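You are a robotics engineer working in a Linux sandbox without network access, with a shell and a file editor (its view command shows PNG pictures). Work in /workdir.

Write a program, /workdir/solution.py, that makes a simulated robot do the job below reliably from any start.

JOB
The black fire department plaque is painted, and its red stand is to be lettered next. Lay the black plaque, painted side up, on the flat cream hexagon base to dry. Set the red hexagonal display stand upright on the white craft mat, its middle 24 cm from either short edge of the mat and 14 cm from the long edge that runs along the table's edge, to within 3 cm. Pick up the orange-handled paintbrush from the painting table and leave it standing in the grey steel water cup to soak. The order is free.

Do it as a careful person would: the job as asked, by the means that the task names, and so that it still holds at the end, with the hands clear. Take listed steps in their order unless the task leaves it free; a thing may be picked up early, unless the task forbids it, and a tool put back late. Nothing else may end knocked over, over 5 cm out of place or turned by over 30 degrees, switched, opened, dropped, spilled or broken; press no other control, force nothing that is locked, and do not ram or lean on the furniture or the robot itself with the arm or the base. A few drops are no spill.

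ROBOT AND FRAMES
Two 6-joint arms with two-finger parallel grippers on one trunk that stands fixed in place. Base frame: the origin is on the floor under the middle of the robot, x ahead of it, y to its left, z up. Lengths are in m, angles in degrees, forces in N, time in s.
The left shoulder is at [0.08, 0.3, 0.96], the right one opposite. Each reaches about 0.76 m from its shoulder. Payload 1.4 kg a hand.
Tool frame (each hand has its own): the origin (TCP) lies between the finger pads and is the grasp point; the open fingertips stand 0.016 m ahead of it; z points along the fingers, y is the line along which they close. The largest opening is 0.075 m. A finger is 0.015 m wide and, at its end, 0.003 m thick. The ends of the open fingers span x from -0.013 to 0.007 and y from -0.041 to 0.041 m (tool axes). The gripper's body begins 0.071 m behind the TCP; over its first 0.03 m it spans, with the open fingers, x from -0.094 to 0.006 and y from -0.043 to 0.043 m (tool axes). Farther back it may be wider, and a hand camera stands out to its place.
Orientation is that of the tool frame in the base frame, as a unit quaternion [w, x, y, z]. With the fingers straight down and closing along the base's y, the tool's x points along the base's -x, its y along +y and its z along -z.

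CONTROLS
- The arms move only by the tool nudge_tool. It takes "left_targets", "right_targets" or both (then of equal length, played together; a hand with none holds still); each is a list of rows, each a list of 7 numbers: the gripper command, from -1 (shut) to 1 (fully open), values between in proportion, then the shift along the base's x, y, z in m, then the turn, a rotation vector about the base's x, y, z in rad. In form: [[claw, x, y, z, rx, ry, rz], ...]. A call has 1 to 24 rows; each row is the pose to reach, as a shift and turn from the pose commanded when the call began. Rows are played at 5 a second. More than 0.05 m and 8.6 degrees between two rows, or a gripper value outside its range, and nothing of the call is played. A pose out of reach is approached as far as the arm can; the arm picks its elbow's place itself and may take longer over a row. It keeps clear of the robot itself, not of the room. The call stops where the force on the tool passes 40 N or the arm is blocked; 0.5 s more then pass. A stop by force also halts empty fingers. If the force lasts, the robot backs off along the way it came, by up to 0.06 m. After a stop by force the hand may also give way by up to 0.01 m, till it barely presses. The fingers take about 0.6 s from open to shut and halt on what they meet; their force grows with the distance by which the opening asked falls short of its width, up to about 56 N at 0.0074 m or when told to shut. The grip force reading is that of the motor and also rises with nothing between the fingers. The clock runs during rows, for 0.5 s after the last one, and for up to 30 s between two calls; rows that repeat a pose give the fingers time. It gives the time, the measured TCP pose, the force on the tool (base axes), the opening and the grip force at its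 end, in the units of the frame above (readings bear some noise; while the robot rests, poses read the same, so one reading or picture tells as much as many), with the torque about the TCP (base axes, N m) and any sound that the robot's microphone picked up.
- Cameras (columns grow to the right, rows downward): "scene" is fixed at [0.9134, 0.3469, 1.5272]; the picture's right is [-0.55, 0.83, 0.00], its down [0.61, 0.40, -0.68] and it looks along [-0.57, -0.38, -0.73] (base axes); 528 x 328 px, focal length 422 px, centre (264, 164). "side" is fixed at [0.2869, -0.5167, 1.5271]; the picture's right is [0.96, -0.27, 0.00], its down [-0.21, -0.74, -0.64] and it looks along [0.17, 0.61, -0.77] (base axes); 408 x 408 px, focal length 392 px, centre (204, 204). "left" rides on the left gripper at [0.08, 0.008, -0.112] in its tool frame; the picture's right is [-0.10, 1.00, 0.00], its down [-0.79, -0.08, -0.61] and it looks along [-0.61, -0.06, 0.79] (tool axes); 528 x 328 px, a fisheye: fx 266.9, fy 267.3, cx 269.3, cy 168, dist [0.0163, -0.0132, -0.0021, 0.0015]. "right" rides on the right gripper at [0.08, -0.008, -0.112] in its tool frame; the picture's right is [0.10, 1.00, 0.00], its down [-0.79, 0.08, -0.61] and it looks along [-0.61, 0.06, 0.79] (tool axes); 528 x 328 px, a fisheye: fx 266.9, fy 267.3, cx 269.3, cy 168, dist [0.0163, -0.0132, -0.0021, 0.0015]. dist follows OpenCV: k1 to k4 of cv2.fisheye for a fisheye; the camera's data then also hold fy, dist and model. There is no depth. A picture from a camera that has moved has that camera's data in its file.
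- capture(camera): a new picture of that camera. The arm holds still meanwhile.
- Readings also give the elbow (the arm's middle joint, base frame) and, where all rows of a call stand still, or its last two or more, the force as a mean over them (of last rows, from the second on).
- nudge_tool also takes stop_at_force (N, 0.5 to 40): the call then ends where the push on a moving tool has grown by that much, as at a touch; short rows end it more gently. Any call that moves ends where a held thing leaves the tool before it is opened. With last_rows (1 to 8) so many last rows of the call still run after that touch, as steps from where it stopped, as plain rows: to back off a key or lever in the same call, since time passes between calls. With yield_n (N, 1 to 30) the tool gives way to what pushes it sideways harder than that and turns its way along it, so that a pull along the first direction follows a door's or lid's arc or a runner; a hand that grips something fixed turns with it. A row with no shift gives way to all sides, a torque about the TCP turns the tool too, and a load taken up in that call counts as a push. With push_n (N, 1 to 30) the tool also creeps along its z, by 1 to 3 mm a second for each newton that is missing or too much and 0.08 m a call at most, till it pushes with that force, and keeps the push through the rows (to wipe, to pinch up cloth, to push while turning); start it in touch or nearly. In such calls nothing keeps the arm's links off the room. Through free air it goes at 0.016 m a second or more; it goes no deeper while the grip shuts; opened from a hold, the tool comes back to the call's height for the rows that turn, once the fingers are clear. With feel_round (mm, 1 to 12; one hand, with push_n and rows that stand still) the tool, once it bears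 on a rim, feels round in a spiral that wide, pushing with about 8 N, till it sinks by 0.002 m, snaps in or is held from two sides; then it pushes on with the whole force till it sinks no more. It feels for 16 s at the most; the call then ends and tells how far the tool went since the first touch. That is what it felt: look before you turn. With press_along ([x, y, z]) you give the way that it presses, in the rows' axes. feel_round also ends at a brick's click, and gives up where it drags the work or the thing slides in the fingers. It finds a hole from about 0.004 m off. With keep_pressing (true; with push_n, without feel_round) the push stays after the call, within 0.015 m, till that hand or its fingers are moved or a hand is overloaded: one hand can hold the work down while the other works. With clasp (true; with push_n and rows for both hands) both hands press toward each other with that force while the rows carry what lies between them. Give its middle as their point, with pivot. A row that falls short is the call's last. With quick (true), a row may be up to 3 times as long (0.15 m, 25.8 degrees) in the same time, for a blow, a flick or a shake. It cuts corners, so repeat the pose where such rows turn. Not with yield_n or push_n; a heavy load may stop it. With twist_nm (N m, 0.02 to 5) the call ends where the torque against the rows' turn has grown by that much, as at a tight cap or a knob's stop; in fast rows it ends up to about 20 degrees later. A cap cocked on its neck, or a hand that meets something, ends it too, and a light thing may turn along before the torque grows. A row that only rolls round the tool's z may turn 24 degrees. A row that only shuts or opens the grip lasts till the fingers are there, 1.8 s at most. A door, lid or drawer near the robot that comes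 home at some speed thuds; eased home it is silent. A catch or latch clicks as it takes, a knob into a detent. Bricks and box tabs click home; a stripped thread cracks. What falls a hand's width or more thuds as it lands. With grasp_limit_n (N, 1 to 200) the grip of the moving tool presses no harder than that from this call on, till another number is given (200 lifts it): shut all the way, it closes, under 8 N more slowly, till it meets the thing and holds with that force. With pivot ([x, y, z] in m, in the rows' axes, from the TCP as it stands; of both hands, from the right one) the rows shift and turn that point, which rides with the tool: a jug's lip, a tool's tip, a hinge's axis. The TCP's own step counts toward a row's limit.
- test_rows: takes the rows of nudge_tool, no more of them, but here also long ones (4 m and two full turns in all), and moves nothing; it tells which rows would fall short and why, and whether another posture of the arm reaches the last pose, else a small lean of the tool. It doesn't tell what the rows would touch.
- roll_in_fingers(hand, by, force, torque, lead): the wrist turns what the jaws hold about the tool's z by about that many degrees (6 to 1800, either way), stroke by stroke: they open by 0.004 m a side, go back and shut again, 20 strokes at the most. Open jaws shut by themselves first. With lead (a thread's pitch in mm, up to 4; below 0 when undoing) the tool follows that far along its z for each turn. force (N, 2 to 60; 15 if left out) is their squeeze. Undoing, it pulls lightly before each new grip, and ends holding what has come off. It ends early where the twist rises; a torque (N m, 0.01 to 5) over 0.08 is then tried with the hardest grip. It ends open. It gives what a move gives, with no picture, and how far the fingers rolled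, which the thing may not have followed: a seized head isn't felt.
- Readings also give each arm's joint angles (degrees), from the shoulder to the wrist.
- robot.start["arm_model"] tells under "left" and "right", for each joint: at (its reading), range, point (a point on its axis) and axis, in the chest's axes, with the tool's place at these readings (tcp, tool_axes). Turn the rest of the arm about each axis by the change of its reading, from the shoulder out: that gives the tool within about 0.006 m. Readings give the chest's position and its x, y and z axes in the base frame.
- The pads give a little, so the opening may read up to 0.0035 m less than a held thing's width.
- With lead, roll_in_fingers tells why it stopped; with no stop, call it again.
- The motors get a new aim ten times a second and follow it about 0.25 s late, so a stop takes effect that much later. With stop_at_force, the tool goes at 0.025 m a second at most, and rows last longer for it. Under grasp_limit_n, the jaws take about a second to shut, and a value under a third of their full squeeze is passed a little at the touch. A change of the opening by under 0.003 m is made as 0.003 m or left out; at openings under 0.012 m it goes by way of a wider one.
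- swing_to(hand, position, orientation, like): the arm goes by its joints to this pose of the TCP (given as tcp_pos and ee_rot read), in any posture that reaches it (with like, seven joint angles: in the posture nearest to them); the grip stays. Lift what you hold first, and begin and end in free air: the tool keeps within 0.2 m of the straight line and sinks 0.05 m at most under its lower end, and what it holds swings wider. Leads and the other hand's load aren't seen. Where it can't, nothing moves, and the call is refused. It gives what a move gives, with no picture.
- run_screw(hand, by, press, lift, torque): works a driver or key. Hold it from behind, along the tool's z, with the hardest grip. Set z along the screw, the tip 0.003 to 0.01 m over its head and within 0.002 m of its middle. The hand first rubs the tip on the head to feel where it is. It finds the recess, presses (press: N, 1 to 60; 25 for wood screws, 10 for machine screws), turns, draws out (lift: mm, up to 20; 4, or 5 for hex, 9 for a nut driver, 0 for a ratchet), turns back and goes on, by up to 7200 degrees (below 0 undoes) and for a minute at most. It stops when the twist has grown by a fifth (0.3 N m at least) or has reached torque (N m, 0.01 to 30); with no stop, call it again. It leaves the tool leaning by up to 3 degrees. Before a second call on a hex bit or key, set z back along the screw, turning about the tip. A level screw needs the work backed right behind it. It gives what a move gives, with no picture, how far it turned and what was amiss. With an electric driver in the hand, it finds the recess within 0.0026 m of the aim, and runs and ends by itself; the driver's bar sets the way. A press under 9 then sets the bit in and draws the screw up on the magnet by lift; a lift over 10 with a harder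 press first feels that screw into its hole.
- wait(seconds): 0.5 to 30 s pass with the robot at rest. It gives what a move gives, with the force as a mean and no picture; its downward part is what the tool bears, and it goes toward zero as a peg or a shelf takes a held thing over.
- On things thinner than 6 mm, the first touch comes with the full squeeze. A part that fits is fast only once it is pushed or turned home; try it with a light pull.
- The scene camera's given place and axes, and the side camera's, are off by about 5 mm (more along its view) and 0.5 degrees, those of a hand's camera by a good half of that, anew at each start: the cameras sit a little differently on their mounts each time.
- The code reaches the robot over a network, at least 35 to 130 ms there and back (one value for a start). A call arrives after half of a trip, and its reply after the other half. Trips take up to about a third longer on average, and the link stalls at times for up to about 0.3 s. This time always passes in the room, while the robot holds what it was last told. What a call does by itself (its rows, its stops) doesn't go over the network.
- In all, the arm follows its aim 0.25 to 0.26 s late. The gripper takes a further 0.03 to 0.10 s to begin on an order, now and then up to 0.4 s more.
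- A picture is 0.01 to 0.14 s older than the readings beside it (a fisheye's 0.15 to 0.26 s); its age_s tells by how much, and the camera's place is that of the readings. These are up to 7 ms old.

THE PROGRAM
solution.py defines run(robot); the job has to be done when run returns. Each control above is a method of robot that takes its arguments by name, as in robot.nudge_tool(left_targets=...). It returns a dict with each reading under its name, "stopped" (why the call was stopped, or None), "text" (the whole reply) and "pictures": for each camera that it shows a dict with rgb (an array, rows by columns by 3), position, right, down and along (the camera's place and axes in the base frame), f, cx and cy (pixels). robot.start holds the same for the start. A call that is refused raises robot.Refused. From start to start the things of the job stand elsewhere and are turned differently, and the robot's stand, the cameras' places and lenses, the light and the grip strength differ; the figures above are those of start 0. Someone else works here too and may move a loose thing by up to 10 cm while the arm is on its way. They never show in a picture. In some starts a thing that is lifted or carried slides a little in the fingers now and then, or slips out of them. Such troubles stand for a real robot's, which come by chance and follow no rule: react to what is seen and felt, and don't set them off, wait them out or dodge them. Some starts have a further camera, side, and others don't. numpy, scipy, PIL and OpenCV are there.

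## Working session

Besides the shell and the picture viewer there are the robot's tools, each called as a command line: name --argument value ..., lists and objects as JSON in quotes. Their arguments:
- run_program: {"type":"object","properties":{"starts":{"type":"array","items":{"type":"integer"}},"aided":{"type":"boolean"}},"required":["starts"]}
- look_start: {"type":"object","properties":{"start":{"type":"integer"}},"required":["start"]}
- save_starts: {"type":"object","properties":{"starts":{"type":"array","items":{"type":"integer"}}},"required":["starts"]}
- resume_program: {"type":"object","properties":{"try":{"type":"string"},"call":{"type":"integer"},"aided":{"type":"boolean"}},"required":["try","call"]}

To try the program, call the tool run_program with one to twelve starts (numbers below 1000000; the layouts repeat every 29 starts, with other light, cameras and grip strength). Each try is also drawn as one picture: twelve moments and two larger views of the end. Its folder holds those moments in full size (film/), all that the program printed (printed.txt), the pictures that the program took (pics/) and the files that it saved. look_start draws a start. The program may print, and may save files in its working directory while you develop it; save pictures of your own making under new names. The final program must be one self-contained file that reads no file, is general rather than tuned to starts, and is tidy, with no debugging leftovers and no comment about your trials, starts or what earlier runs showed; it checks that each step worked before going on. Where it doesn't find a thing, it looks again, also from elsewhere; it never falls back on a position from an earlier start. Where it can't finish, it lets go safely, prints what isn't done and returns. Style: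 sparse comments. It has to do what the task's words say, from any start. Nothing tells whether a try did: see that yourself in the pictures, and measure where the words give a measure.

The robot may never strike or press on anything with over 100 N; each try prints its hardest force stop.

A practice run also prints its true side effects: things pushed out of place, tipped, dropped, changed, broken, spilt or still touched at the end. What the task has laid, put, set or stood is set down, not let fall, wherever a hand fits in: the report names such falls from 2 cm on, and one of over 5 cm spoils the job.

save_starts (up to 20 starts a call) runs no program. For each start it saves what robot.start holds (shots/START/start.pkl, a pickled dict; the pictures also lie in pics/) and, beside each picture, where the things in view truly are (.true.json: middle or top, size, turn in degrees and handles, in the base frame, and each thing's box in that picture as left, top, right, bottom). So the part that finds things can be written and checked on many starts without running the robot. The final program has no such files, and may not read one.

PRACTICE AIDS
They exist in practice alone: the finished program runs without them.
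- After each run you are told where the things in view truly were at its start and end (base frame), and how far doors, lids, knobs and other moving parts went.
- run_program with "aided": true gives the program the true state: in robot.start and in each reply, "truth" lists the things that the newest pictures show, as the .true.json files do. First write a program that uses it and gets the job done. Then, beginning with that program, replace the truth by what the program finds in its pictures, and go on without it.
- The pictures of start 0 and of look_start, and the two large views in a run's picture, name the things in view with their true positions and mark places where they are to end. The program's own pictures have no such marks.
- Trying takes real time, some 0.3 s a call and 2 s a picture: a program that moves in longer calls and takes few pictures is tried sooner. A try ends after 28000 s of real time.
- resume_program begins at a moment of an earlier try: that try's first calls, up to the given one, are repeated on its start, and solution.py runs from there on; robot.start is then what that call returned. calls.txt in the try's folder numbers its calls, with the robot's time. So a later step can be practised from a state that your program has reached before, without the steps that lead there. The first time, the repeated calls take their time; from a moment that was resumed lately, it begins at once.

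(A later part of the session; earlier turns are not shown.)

```bash
cd /workdir && ls && wc -l src/*.py && cat src/kin.py src/cam.py
```

```text
old
pics
runs
shots
solution.py
src
start0
tmp
tools
    5 src/aided.py
  286 src/arm.py
  105 src/cam.py
   87 src/dbg.py
   41 src/explore1.py
   60 src/explore2.py
  190 src/job.py
  174 src/kin.py
   83 src/mat.py
  106 src/plan.py
 1137 total
"""Lay the plaque on the hexagon base, set the stand on the mat and stand the brush in the cup.

Everything is measured in the frame of the craft mat: origin at its middle, x along its long
edges, y away from the table's edge, z up. The mat's print also calibrates cameras and arms.
"""
import cv2
import numpy as np
from scipy.spatial.transform import Rotation

UP = np.array([0.0, 0.0, 1.0])
DEG = np.pi / 180


# ---------------------------------------------------------------- geometry

def length(v):
    return np.linalg.norm(v, axis=-1)


def unit(v):
    v = np.asarray(v, float)
    return v / (length(v)[..., None] + 1e-12)


def along(amount, axis):
    return np.asarray(amount, float)[..., None] * np.asarray(axis, float)


def level(angle):
    return along(np.cos(angle), [1, 0, 0]) + along(np.sin(angle), [0, 1, 0])


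def wrap(angle, period=2 * np.pi):
    return (angle + period / 2) % period - period / 2


def rot(vector):
    vector = np.asarray(vector, float)
    angle = length(vector)[..., None, None]
    K = np.cross(np.eye(3), unit(vector)[..., None, :])
    return np.eye(3) + np.sin(angle) * K + (1 - np.cos(angle)) * K @ K


def rotvec(R):
    return Rotation.from_matrix(R.reshape(-1, 3, 3)).as_rotvec().reshape(R.shape[:-1])


def back(R):
    return np.swapaxes(R, -1, -2)


def turned(R, v):
    return (R @ np.asarray(v, float)[..., None])[..., 0]


def pose(R, p):
    T = np.zeros(np.broadcast_shapes(np.shape(R)[:-2], np.shape(p)[:-1]) + (4, 4))
    T[..., :3, :3], T[..., :3, 3], T[..., 3, 3] = R, p, 1
    return T


def flat_pose(place, z=0.0):
    """The pose of something that stands level at place = (x, y, turn)."""
    place = np.asarray(place, float)
    return pose(rot(along(place[..., 2], UP)), place * [1, 1, 0] + UP * z)


def inv(T):
    R = back(T[..., :3, :3])
    return pose(R, -turned(R, T[..., :3, 3]))


def apply(T, points):
    """All of the points (n, 3) under each of the poses."""
    return np.asarray(points, float) @ back(T[..., :3, :3]) + T[..., None, :3, 3]


def shifted(T, shift):
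    return pose(T[..., :3, :3], T[..., :3, 3] + shift)


def nudged(T, step):
    return pose(rot(step[..., 3:]) @ T[..., :3, :3], T[..., :3, 3] + step[..., :3])


def step_between(A, B):
    """Shift and rotation vector that take pose A to pose B."""
    turn = rotvec(B[..., :3, :3] @ back(A[..., :3, :3]))
    return np.concatenate([B[..., :3, 3] - A[..., :3, 3], turn], -1)


def downward(heading, lean):
    """Tool axes with the fingers down and leaning toward heading, the way the camera faces."""
    return rot(along(heading, UP)) @ rot(along(lean, [0, -1, 0])) @ np.diag([-1.0, 1.0, -1.0])


def grid(*axes):
    return [a.ravel() for a in np.meshgrid(*axes, indexing="ij")]


def rectangle(a, b):
    return np.array([[a, -b], [a, b], [-a, b], [-a, -b]]) / 2


def polygon(radius, n):
    return level(np.arange(n) * 2 * np.pi / n)[:, :2] * radius


def outline(corners, step, z=0.0):
    """Points along a counter-clockwise polygon, as (point, outward normal) pairs."""
    out = []
    for a, b in zip(corners, np.roll(corners, -1, 0)):
        n, d = max(1, round(length(b - a) / step)), unit(b - a)
        out += [[[*(a + (b - a) * (k + 0.5) / n), z], [d[1], -d[0], 0]] for k in range(n)]
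    return np.array(out)


class Chain:
    """Forward and closed-form inverse kinematics of one arm, from the robot's own model."""

    def __init__(self, model, chest):
        used = length(np.array(model["axis"])) > 0.5
        self.q0 = np.radians(model["at"])[used]
        self.limits = np.radians(model["range"])[used]
        self.axes = A = unit(np.array(model["axis"])[used])
        self.points = P = np.array(model["point"])[used] + chest
        axes = Rotation.from_matrix(np.array(model["tool_axes"]).T).as_matrix()
        self.home = pose(axes, np.array(model["tcp"]) + chest)
        wrist = P[5] + A[5] * np.dot(P[4] - P[5], A[5])
        self.wrist_in_tool = apply(inv(self.home), [wrist])[0]
        self.ahead = unit(np.cross(A[1], UP))
        self.links = self.in_plane(np.diff([*P[:4], wrist], axis=0))

    def in_plane(self, v):
        return v @ self.ahead + 1j * v[..., 2]

    def frames(self, q):
        T, out = np.eye(4), []
        for k, (axis, point) in enumerate(zip(self.axes, self.points)):
            R = rot(along(q[..., k] - self.q0[k], axis))
            T = T @ pose(R, point - R @ point)
            out.append(T)
        return out

    def forward(self, q):
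        return self.frames(q)[-1] @ self.home

    def inverse(self, T):
        """Joint angles with the elbow up; a pose that is too far gives a stretched elbow."""
        A, (shoulder, upper, fore, last) = self.axes, self.links
        w = T[..., :3, :3] @ self.wrist_in_tool + T[..., :3, 3] - self.points[0]
        swing = np.arctan2(w[..., 1], w[..., 0]) - np.arctan2(self.ahead[1], self.ahead[0])
        unswing = rot(along(-swing, UP))
        turn = unswing @ T[..., :3, :3] @ self.home[:3, :3].T
        bend_axis = np.cross(A[1], turn @ A[5]) * np.sign(np.cross(A[1], A[5]) @ A[4])
        pitch = np.angle(self.in_plane(bend_axis) / self.in_plane(A[4]))
        goal = self.in_plane(turned(unswing, w)) - shoulder - last * np.exp(1j * pitch)
        cosine = (abs(goal) ** 2 + abs(upper) ** 2 - abs(fore) ** 2) / (2 * abs(goal) * abs(upper))
        elbow = abs(upper) * np.exp(1j * (np.angle(goal) + np.arccos(np.clip(cosine, -1, 1))))
        a, b = np.angle(elbow / upper), np.angle((goal - elbow) / fore)
        rest = rot(along(pitch, A[1])) @ turn
        bend = np.arctan2(np.cross(A[5], rest @ A[5]) @ A[4], rest @ A[5] @ A[5])
        side = turned(rot(along(-bend, A[4])), rest @ A[4])
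        roll = np.arctan2(np.cross(A[4], side) @ A[5], side @ A[4])
        q = self.q0 + np.stack([swing * A[0][2], -a, a - b, b - pitch, bend, roll], -1)
        middle = self.limits.mean(1)
        return middle + wrap(q - middle)

    def slack(self, q):
        """Least distance (rad) of any joint from its limit or from a singular posture."""
        low, high = self.limits.T.copy()
        low[2] = self.q0[2] + np.angle(self.links[2] / self.links[1]) + 12 * DEG
        low[4], high[4] = low[4] + 10 * DEG, high[4] - 10 * DEG
        return np.minimum(q - low, high - q).min(-1)


# ---------------------------------------------------------------- pictures

def sample(image, pixels):
    """Bilinear lookup of an image at an array of pixels; zero outside."""
    flat = np.asarray(pixels, np.float32).reshape(-1, 2)
    n = len(flat)
    flat = np.concatenate([flat, np.zeros((1024 - n % 1024, 2), np.float32)]).reshape(-1, 1024, 2)
    out = cv2.remap(image, flat, None, cv2.INTER_LINEAR).reshape((-1,) + image.shape[2:])
    return out[:n].reshape(np.shape(pixels)[:-1] + image.shape[2:])


def blur(image, sigma):
    return cv2.GaussianBlur(image, (0, 0), sigma)


def gradient(image):
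    return np.stack([cv2.Sobel(image, cv2.CV_32F, 1, 0), cv2.Sobel(image, cv2.CV_32F, 0, 1)], -1) / 8


def softened(slope, floor):
    """Slopes scaled so that every clear edge counts about the same."""
    return slope / (length(slope)[..., None] + np.float32(floor))


class View:
    """A picture with its lens and the camera's pose T."""

    def __init__(self, picture):
        self.rgb = np.asarray(picture["rgb"], np.float32)
        self.f = np.array([picture["f"], picture.get("fy", picture["f"])])
        self.c = np.array([picture["cx"], picture["cy"]], float) - 0.5
        self.dist = np.asarray(picture["dist"], float) if picture.get("model") == "fisheye" else None
        axes = np.column_stack([picture["right"], picture["down"], picture["along"]])
        self.told = pose(Rotation.from_matrix(axes).as_matrix(), np.asarray(picture["position"], float))
        self.T = self.told
        self.free = np.ones(self.rgb.shape[:2], np.float32)
        red = np.log(self.rgb[..., 0] + 25)
        self.fine, self.coarse = gradient(blur(red, 0.8)), gradient(blur(red, 1.5))

    @property
    def eye(self):
        return self.T[:3, 3]

    def bent(self, angle):
        a2, k = angle * angle, self.dist
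        return angle * (1 + a2 * (k[0] + a2 * (k[1] + a2 * (k[2] + a2 * k[3]))))

    def project(self, points, T=None):
        T = self.T if T is None else T
        p = (np.asarray(points, float) - T[..., None, :3, 3]) @ T[..., :3, :3]
        if self.dist is None:
            scale = 1 / np.maximum(p[..., 2], 1e-3)
        else:
            r = np.hypot(p[..., 0], p[..., 1]) + 1e-12
            scale = self.bent(np.minimum(np.arctan2(r, p[..., 2]), 1.6)) / r
        return np.clip(p[..., :2] * scale[..., None] * self.f + self.c, -9000, 9000)

    def rays(self, pixels):
        xy = (np.asarray(pixels, float) - self.c) / self.f
        angle = r = length(xy)[..., None] + 1e-12
        if self.dist is None:
            angle = np.arctan(r)
        else:
            for _ in range(6):
                angle = angle + r - self.bent(angle)
        return np.concatenate([xy / r * np.sin(angle), np.cos(angle)], -1) @ self.T[:3, :3].T

    def edge_pixels(self, points, normals, T=None):
        """Pixels and picture normals of level edges."""
        p = self.project(points, T)
        t = unit(self.project(points + 1e-3 * np.cross(UP, normals), T) - p)
        return p, np.stack([-t[..., 1], t[..., 0]], -1)


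class Plan:
    """A raster over a level rectangle, to look at pictures from straight above."""

    def __init__(self, low, high, cell):
        self.cell = cell
        self.xy = np.stack(np.meshgrid(*(np.arange(a, b, cell) for a, b in zip(low, high))), -1)

    def points(self, z):
        return np.dstack([self.xy, np.full(self.xy.shape[:2], z)])

    def gather(self, image, points, normals=None):
        """For a shape set on each cell, the mean of the image at its points (or along its normals)."""
        at = points[:, :2] / self.cell
        half = int(np.abs(at).max()) + 2
        weights = np.ones((len(at), 1)) if normals is None else normals[:, :2]
        kernel = np.zeros((2 * half + 1, 2 * half + 1, weights.shape[1]), np.float32)
        np.add.at(kernel, tuple((np.round(at).astype(int) + half).T[::-1]), weights / len(at))
        image = np.atleast_3d(image).astype(np.float32)
        return sum(cv2.filter2D(image[..., k], -1, kernel[..., k], borderType=cv2.BORDER_CONSTANT)
                   for k in range(kernel.shape[2]))

    def peaks(self, scores, turns, count, apart):
        """The best few places (x, y, turn) of a stack of score maps, one map for each turn."""
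        best, which, found = np.max(scores, 0), np.argmax(scores, 0), []
        for _ in range(count):
            at = np.unravel_index(best.argmax(), best.shape)
            found.append(np.array([*self.xy[at], turns[which[at]]]))
            best[length(self.xy - self.xy[at]) < apart] = -np.inf
        return found
```

```bash
cd /workdir && cat src/mat.py src/arm.py
```

```text
# ---------------------------------------------------------------- the mat

TABLE_HEIGHTS = [0.76, 0.70, 0.82, 0.64, 0.88]
MAT_SIZE = (0.471, 0.329)
MAT_FRAMES = [0.2021, 0.1529, 0.1008, 0.0516]
BADGE_MIDDLE, BADGE_RADII = np.array([0.1625, 0.0004]), np.array([0.0363, 0.0467])


def mat_edges(step):
    """The mat's border and print as points and normals that face the brighter side."""
    flip = np.array([[1.0], [-1.0]])
    parts = [outline(rectangle(*MAT_SIZE), step) * flip]
    parts += [outline(rectangle(s, s), step) * flip ** k for k, s in enumerate(MAT_FRAMES)]
    parts.append(outline(polygon(BADGE_RADII, round(0.26 / step)) + BADGE_MIDDLE, step))
    return np.concatenate(parts).transpose(1, 0, 2)


MAT_EDGES, MAT_EDGES_FEW = mat_edges(0.005), mat_edges(0.015)


def nearest_edges(slope, p, n, reach, floor):
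    """Offset along each normal to the likeliest rising edge, and how clear that edge is (0 to 1)."""
    step = max(0.5, reach / 12)
    s = np.arange(-reach - step, reach + 1.01 * step, step)
    g = sample(slope, p[:, None] + s[:, None] * n[:, None])
    rise = (g * n[:, None]).sum(-1)
    rise = np.where(rise > 0.8 * length(g), rise, 0)
    a, b, c = rise[:, :-2], rise[:, 1:-1], rise[:, 2:]
    clear = np.where((b >= a) & (b > c), b / (b + floor), 0)
    k = (clear * np.exp(-0.7 * (s[1:-1] / reach) ** 2)).argmax(1)
    a, b, c, clear = (x[np.arange(len(p)), k] for x in (a, b, c, clear))
    return s[k + 1] + np.clip(0.5 * (a - c) / np.minimum(a - 2 * b + c, -1e-9), -1, 1) * step, clear


def fit_camera(view, T, prior, belief, reaches):
    """Refine a camera pose on the mat's edges; gives pose, matched edge points and information."""
    points, normals = MAT_EDGES
    for reach in reaches:
        p, n = view.edge_pixels(points, normals, T)
        off, clear = nearest_edges(view.coarse if reach > 4 else view.fine, p, n, reach, 0.012)
        clear = clear * sample(view.free, p)
        J = ((view.project(points, nudged(T, np.eye(6) * 1e-4)) - p) * n).sum(-1).T / 1e-4
        pull, step, scale = belief @ step_between(T, prior), np.zeros(6), max(0.6, reach / 3)
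        for _ in range(4):
            w = (clear / (1 + ((off - J @ step) / scale) ** 2) / (2 * scale)) ** 2
            information = J.T @ (J * w[:, None])
            step = np.linalg.solve(information + belief, J.T @ (w * off) + pull)
        T = nudged(T, step)
    return T, (clear * np.exp(-0.5 * ((off - J @ step) / 0.8) ** 2)).sum(), information


def belief_of(shift, turn):
    return np.diag([shift ** -2] * 3 + [turn ** -2] * 3)


def search_camera(view, guess):
    """Fit a camera whose pose is known only to several degrees."""
    slope = blur(softened(view.fine, 0.02) * view.free[..., None], 3)
    a = np.arange(-10, 10.1, 1.25) * DEG
    tried = nudged(guess, np.pad(np.column_stack(grid(a, a, a[::2])), ((0, 0), (3, 0))))
    normals = view.edge_pixels(*MAT_EDGES_FEW, guess)[1]
    scores = (sample(slope, view.project(MAT_EDGES_FEW[0], tried)) * normals).sum((1, 2))
    fits = [fit_camera(view, T, guess, belief_of(0.03, 0.1), [9, 7, 5, 3, 2, 2])
            for T in tried[np.argsort(-scores)[:10]]]
    return max(fits, key=lambda fit: fit[1])


def find_mat(view, z):
    """The mat's pose in the base frame from one fixed camera, and the matched edge points."""
    plan = Plan((-0.2, -0.8), (1.2, 0.8), 0.005)
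    slope = softened(gradient(sample(blur(np.log(view.rgb[..., 0] + 25), 0.8), view.project(plan.points(z), view.told))), 0.04)
    slope, turns = blur(slope, 1.0), np.arange(0, 360, 3) * DEG
    scores = [plan.gather(slope, *(MAT_EDGES @ rot(UP * turn).T)) for turn in turns]
    fits = []
    for place in plan.peaks(scores, turns, 3, 0.03):
        for flip in (0, np.pi):
            guess = inv(flat_pose(place + [0, 0, flip], z)) @ view.told
            fits.append(fit_camera(view, guess, guess, belief_of(0.03, 1 * DEG), [5, 4, 3, 2, 2]))
    T, matched, _ = max(fits, key=lambda fit: fit[1])
    mat = view.told @ inv(T)
    return pose(rot(UP * np.arctan2(mat[1, 0], mat[0, 0])), mat[:3, 3]), T, matched


# ---------------------------------------------------------------- room for the hand

OPEN = 0.075
FINGER_END = np.array([[-0.006, 0.0, 0.016], [0.005, 0.0, 0.016]])
BEAM = ([-0.15, -0.46, -0.17], [0.16, 0.46, -0.10])

# Boxes that the hand stays out of: whatever stands beside the mat, bottles behind it, the wall.
KEEP_OUT = np.array([[[0.212, -0.06, -1], [0.6, 1, 0.065]], [[-1, -0.165, -1], [-0.235, 1, 0.065]],
                     [[-1, 0.180, -1], [0.6, 1, 0.095]], [[-1, 0.198, -1], [0.6, 1, 0.155]],
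                     [[0.6, -2, -1], [2, 2, 2]]])


def hand_balls(opening):
    """Balls (x, y, z, radius) that fill the fingers, the gripper's body and its camera."""
    o = opening / 2
    finger = [[0, o + 0.002, 0.010, 0.005], [-0.004, o + 0.003, -0.005, 0.008],
              [-0.006, o + 0.005, -0.025, 0.011], [-0.022, o + 0.005, -0.030, 0.011],
              [-0.008, o + 0.008, -0.055, 0.014], [-0.035, o + 0.008, -0.055, 0.014],
              [-0.060, o + 0.008, -0.065, 0.014], [-0.080, o + 0.008, -0.075, 0.014]]
    rail = [[x, y, -0.087, 0.017] for x in (-0.012, -0.044, -0.078) for y in (-0.034, 0, 0.034)]
    rest = [[-0.044, 0, -0.125, 0.034], [-0.044, 0, -0.166, 0.036], [0.085, 0, -0.117, 0.021],
            [0.05, 0, -0.117, 0.008], [0.015, 0, -0.117, 0.008]]
    return np.array(finger + list(np.array(finger) * [1, -1, 1, 1]) + rail + rest)


def box_gap(points, low, high):
    d = np.maximum(np.asarray(low) - points, points - np.asarray(high))
    return length(np.maximum(d, 0)) + np.minimum(d.max(-1), 0)


def post_gap(points, post):
    """Distance to an upright cylinder (x, y, radius, height)."""
    d = np.stack([length(points[..., :2] - post[:2]) - post[2], points[..., 2] - post[3]], -1)
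    return length(np.maximum(d, 0)) + np.minimum(d.max(-1), 0)


def short_of(value, wanted):
    return np.maximum(0, 1 - value / wanted) ** 2


class Trouble(Exception):
    """A step did not work out."""


class Arm:
    """One arm, moved in the mat's frame. Each picture of the mat refines its calibration."""

    # Joint offsets, the mat's shift and turn, the camera's shift and turn on its mount.
    SPREAD = np.r_[np.array([0.3, 0.4, 0.4, 4, 4, 4]) * DEG, [0.015] * 3, 0.7 * DEG, [0.002] * 3, [0.25 * DEG] * 3]

    def __init__(self, robot, side, mat):
        self.robot, self.side, self.mat = robot, side, mat
        self.chest = np.array(robot.start["chest position"])
        self.chain = Chain(robot.start["arm_model"][side], self.chest)
        self.note(robot.start)
        self.aim, self.gap, self.load = self.reading, OPEN, np.zeros((0, 4))
        pictures = robot.start["pictures"]
        self.mount = inv(self.reading) @ View(pictures.get(side) or self.capture()).told
        self.errors, self.fixes = np.zeros(len(self.SPREAD)), []

    def note(self, reply):
        w, x, y, z = reply[self.side + "_ee_rot"]
        self.reading = pose(Rotation.from_quat([x, y, z, w]).as_matrix(), np.array(reply[self.side + "_tcp_pos"]))
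        self.opening = reply[self.side + "_opening"]

    def capture(self):
        return self.robot.capture(camera=self.side)["pictures"][self.side]

    def mat_pose(self, errors):
        return pose(rot(along(errors[..., 9], UP)) @ self.mat[:3, :3], self.mat[:3, 3] + errors[..., 6:9])

    def tool_at(self, q, errors=None):
        errors = self.errors if errors is None else errors
        return inv(self.mat_pose(errors)) @ self.chain.forward(q + errors[..., :6])

    def camera_at(self, q, errors):
        return self.tool_at(q, errors) @ nudged(self.mount, errors[..., 10:])

    def joints_for(self, T):
        return self.chain.inverse(self.mat_pose(self.errors) @ T) - self.errors[:6]

    @property
    def tool(self):
        return self.tool_at(self.chain.inverse(self.reading))

    @property
    def shoulder(self):
        return apply(inv(self.mat), self.chain.points[:1])[0]

    def bearing(self, point):
        d = point[:2] - self.shoulder[:2]
        return np.arctan2(d[1], d[0])

    def calibrate(self):
        q, seen, information = (np.array(a) for a in zip(*self.fixes))
        weights = []
        for age, known in enumerate(information[::-1]):
            wander = np.linalg.inv(belief_of(0.0005, 0.12 * DEG)) * min(1 + 2 * age, 8)
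            cover = np.linalg.inv(known + belief_of(0.1, 0.5)) + wander
            weights.insert(0, np.linalg.cholesky(np.linalg.inv(cover)).T)
        n = len(self.SPREAD)
        for _ in range(4):
            tried = (self.errors + np.vstack([np.zeros(n), np.diag(self.SPREAD) * 0.01]))[:, None]
            r = turned(np.array(weights), step_between(seen, self.camera_at(q, tried)))
            r = (r / np.sqrt(1 + (length(r[0]) / 5) ** 2)[:, None]).reshape(n + 1, -1)
            J = (r[1:] - r[0]).T / 0.01
            step = np.linalg.solve(J.T @ J + np.eye(n), J.T @ r[0] + self.errors / self.SPREAD)
            self.errors = self.errors - step * self.SPREAD

    def look(self):
        """A picture from the hand's camera, placed by the mat's print where that shows."""
        view = View(self.capture())
        q = self.chain.inverse(view.told @ inv(self.mount))
        guess = self.camera_at(q, self.errors)
        view.free = self.unhidden(view)
        fit = fit_camera(view, guess, guess, belief_of(0.004, 1 * DEG), [7, 5, 3, 2, 2])
        in_sight = sample(view.free, view.project(MAT_EDGES[0], guess)).sum()
        if len(self.fixes) < 2 or fit[1] < 0.3 * in_sight:
            fit = max(fit, search_camera(view, guess), key=lambda f: f[1])
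        in_sight = sample(view.free, view.project(MAT_EDGES[0], fit[0])).sum()
        view.placed = fit[1] > max(70, 0.3 * in_sight)
        if view.placed:
            self.fixes.append((q, fit[0], fit[2]))
            self.calibrate()
        view.T = self.camera_at(q, self.errors)
        DBG('look', self, view, q, guess, fit, in_sight)
        return view

    def unhidden(self, view):
        """One where the picture shows the room, zero where it shows the gripper."""
        o, free = self.opening / 2, np.ones(view.free.shape, np.float32)
        finger = np.array([[0.006, o, 0.016], [-0.006, o, 0.016], [0.006, o + 0.004, 0.016],
                           [-0.094, o, -0.071], [0.006, o + 0.026, -0.066], [0.006, o, -0.1]])
        rail = np.array([[x, y, z] for x in (-0.09, 0.006) for y in (-0.05, 0.05) for z in (-0.069, -0.11)])
        for part in (finger, finger * [1, -1, 1], rail):
            pixels = view.project(np.vstack([part, (part[:, None] + part).reshape(-1, 3) / 2]), self.mount)
            cv2.fillConvexPoly(free, cv2.convexHull(pixels.astype(np.int32)), 0)
        return cv2.erode(free, np.ones((11, 11), np.uint8))

    def room(self, T, posts, gap=None, load=None):
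        """Joint slack (rad) and clearance (m) of the arm at each of the tool poses T."""
        hand = hand_balls(self.gap if gap is None else gap)
        load = self.load if load is None else load
        q = self.joints_for(T)
        forearm = inv(self.mat_pose(self.errors)) @ self.chain.frames(q + self.errors[:6])[3]
        motors = apply(forearm, self.chain.points[3:5])
        points = np.concatenate([apply(T, hand[:, :3]), motors, apply(T, load[:, :3])], -2)
        gaps = [box_gap(points, *box) for box in KEEP_OUT] + [post_gap(points, np.array(p)) for p in posts]
        gaps.append(box_gap(points @ self.mat[:3, :3].T + self.mat[:3, 3] - self.chest, *BEAM) - 0.01)
        bulky = np.r_[hand[:, 2] < -0.05, np.ones(2 + len(load), bool)]
        gaps.append(np.where(bulky, points[..., 2] - 0.005, 1))
        return self.chain.slack(q), (np.min(gaps, 0) - np.r_[hand[:, 3], 0.045, 0.045, load[:, 3]]).min(-1)

    def as_posts(self, T):
        """The arm at tool pose T as upright cylinders, for the other arm to keep clear of."""
        frames = inv(self.mat_pose(self.errors)) @ np.array(self.chain.frames(self.joints_for(T)))
        elbow, wrist = (apply(frames[k], self.chain.points[k:k + 1])[0] for k in (2, 3))
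        hand = apply(T, [[0, 0, -0.01], [-0.044, 0, -0.08], [-0.044, 0, -0.16], [0.06, 0, -0.115]])
        return [[x, y, 0.075, z + 0.07] for x, y, z in [elbow, (elbow + wrist) / 2, wrist, *hand]]

    def strain(self, T, posts, gap=None, load=None):
        """A cost for each pose: zero where there is ample room, infinite out of reach."""
        cost = np.full(T.shape[:-2], np.inf)
        near = self.chain.slack(self.joints_for(T)) > 3 * DEG
        if near.any():
            slack, clear = self.room(T[near], posts, gap, load)
            cost[near] = 2 * short_of(slack, 16 * DEG) + 2 * short_of(clear, 0.025)
        return cost

    def send(self, aims, **options):
        claw = float(np.clip(2 * self.gap / OPEN - 1, -1, 1))
        for k in range(0, len(aims), 24):
            part = aims[k:k + 24]
            rows = [[claw, *map(float, step)] for step in step_between(self.aim, part)]
            reply = self.robot.nudge_tool(**{self.side + "_targets": rows}, **options)
            self.note(reply)
            self.aim = part[-1]
            off = step_between(self.aim, self.reading)
            DBG('send', self, reply, off, len(rows))
            if reply["stopped"] or length(off[:3]) > 0.03 or length(off[3:]) > 6 * DEG:
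                self.aim = self.reading
                raise Trouble(f"the {self.side} arm was stopped: {reply['stopped'] or 'it fell short'}")

    def follow(self, path, pace):
        """Play a dense path of tool poses, starting from the present aim, at `pace` metres a row."""
        aims = self.chain.forward(self.joints_for(path))
        lead = step_between(aims[0], self.aim) * np.linspace(1, 0, len(aims))[:, None]
        aims = nudged(aims, lead)
        steps = step_between(aims[:-1], aims[1:])
        way = np.r_[0, np.cumsum(np.maximum(length(steps[:, :3]), 0.27 * length(steps[:, 3:])))]
        rows = int(way[-1] / pace) + 2
        eased = np.linspace(0, 1, rows + 1)[1:]
        at = np.interp((eased - np.sin(2 * np.pi * eased) * 0.06) * way[-1], way, np.arange(len(way)))
        k = np.minimum(at.astype(int), len(steps) - 1)
        aims = nudged(aims[k], steps[k] * (at - k)[:, None])
        self.send(np.concatenate([aims, aims[-1:]]))

    def slide(self, goal, pace=0.012):
        """A straight move by what the readings still lack to the goal, so that any lag carries over."""
        step = step_between(self.reading, self.chain.forward(self.joints_for(goal)))
        rows = int(max(length(step[:3]), 0.27 * length(step[3:])) / pace) + 1
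        share = np.r_[np.arange(1, rows + 1) / rows, 1]
        self.send(nudged(self.aim, step * share[:, None]))

    def settle(self, goal, within=0.0015):
        for _ in range(4):
            off = step_between(self.tool, goal)
            if length(off[:2]) < within and abs(off[2]) < 2 * within and length(off[3:]) < 500 * DEG * within:
                return
            self.slide(goal)

    def set_jaws(self, gap, force=None):
        self.gap = gap
        self.send(np.array([self.aim] * 3), **({"grasp_limit_n": force} if force else {}))

    def touch_down(self, goal, early=0.006, late=0.012):
        """Lower the tool until it bears on something near the goal; gives its height over the goal."""
        self.slide(shifted(goal, UP * early), 0.008)
        lacking = 0
        for _ in range(12):
            height = self.tool[2, 3] - goal[2, 3]
            if height < -late:
                break
            self.slide(shifted(goal, UP * (height - 0.003)), 0.004)
            sunk = height - (self.tool[2, 3] - goal[2, 3])
            lacking = lacking + 0.003 - sunk if sunk < 0.0015 else 0
            if lacking > 0.004:
                break
        return self.tool[2, 3] - goal[2, 3]

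    def routes(self, start, goal, upright):
        """Candidate paths: straight or by the joints, each with ever higher arches."""
        t = np.linspace(0, 1, 41)
        step = step_between(start, goal)
        paths = [nudged(start, step * t[:, None])]
        if upright:
            other = step * [1, 1, 1, 0, 0, 0] + np.r_[0, 0, 0, 0, 0, step[5] - 2 * np.pi * np.sign(step[5])]
            other = nudged(start, other * t[:, None])
            paths.append(nudged(other, step_between(other[-1], goal) * t[:, None]))
        else:
            a, b = self.joints_for(start), self.joints_for(goal)
            paths.insert(0, self.tool_at(a + (b - a) * t[:, None]))
        for rise in (0, 0.03, 0.06, 0.10, 0.15):
            for path in paths:
                yield rise, shifted(path, along(rise * np.sin(np.pi * t) ** 2, UP))
                if rise:
                    slow = path[np.round(np.clip((t - 0.2) / 0.6, 0, 1) * 40).astype(int)]
                    yield rise * 1.2, shifted(slow, along(rise * np.clip(5 * np.minimum(t, 1 - t), 0, 1), UP))

    def route(self, start, goal, posts, upright=False, gap=None, load=None):
        """The best path between two poses, and its cost."""
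        best = None, np.inf
        for rise, path in self.routes(start, goal, upright):
            q = self.joints_for(path)
            if self.chain.slack(q[3:]).min() < 0 or np.abs(np.diff(q, axis=0)).max() > 25 * DEG:
                continue
            clear = self.room(path, posts, gap, load)[1]
            wanted = np.minimum(0.03, np.minimum(clear[0] + np.arange(41) * 0.002, clear[-1] + np.arange(41)[::-1] * 0.002))
            cost = (np.maximum(0, wanted - clear).max() / 0.015) ** 2 + 3 * rise
            if cost < best[1]:
                best = path, cost
            if cost < 3 * rise + 0.05:
                break
        return best

    def travel(self, goal, posts, upright=False, pace=0.028):
        path, cost = self.route(self.tool, goal, posts, upright)
        DBG('travel', self, goal, cost)
        if cost > 6:
            raise Trouble(f"no clear way for the {self.side} arm")
        self.follow(path, pace)

    def viewpoint(self, target, posts, heading=None, distance=0.28):
        """A roomy pose from which the hand's camera sees the target above the fingers."""
        facing = self.bearing(target) if heading is None else heading
        turn, lean, far, above = grid(np.arange(-90, 91, 15) * DEG, np.arange(0, 41, 10) * DEG,
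                                      [1, 1.15, 1.3, 1.5], np.array([20, 14, 8]) * DEG)
        R = downward(facing + turn, lean)
        sight = turned(self.mount[:3, :3], np.column_stack([0 * above, -np.sin(above), np.cos(above)]))
        T = pose(R, target - turned(R, self.mount[:3, 3] + sight * (distance * far)[:, None]))
        cost = self.strain(T, posts) + 0.8 * turn ** 2 + lean + (far - 1) - above + short_of(T[:, 2, 3], 0.06)
        if not np.isfinite(cost.min()):
            raise Trouble(f"the {self.side} hand cannot get a view")
        return T[cost.argmin()]
```

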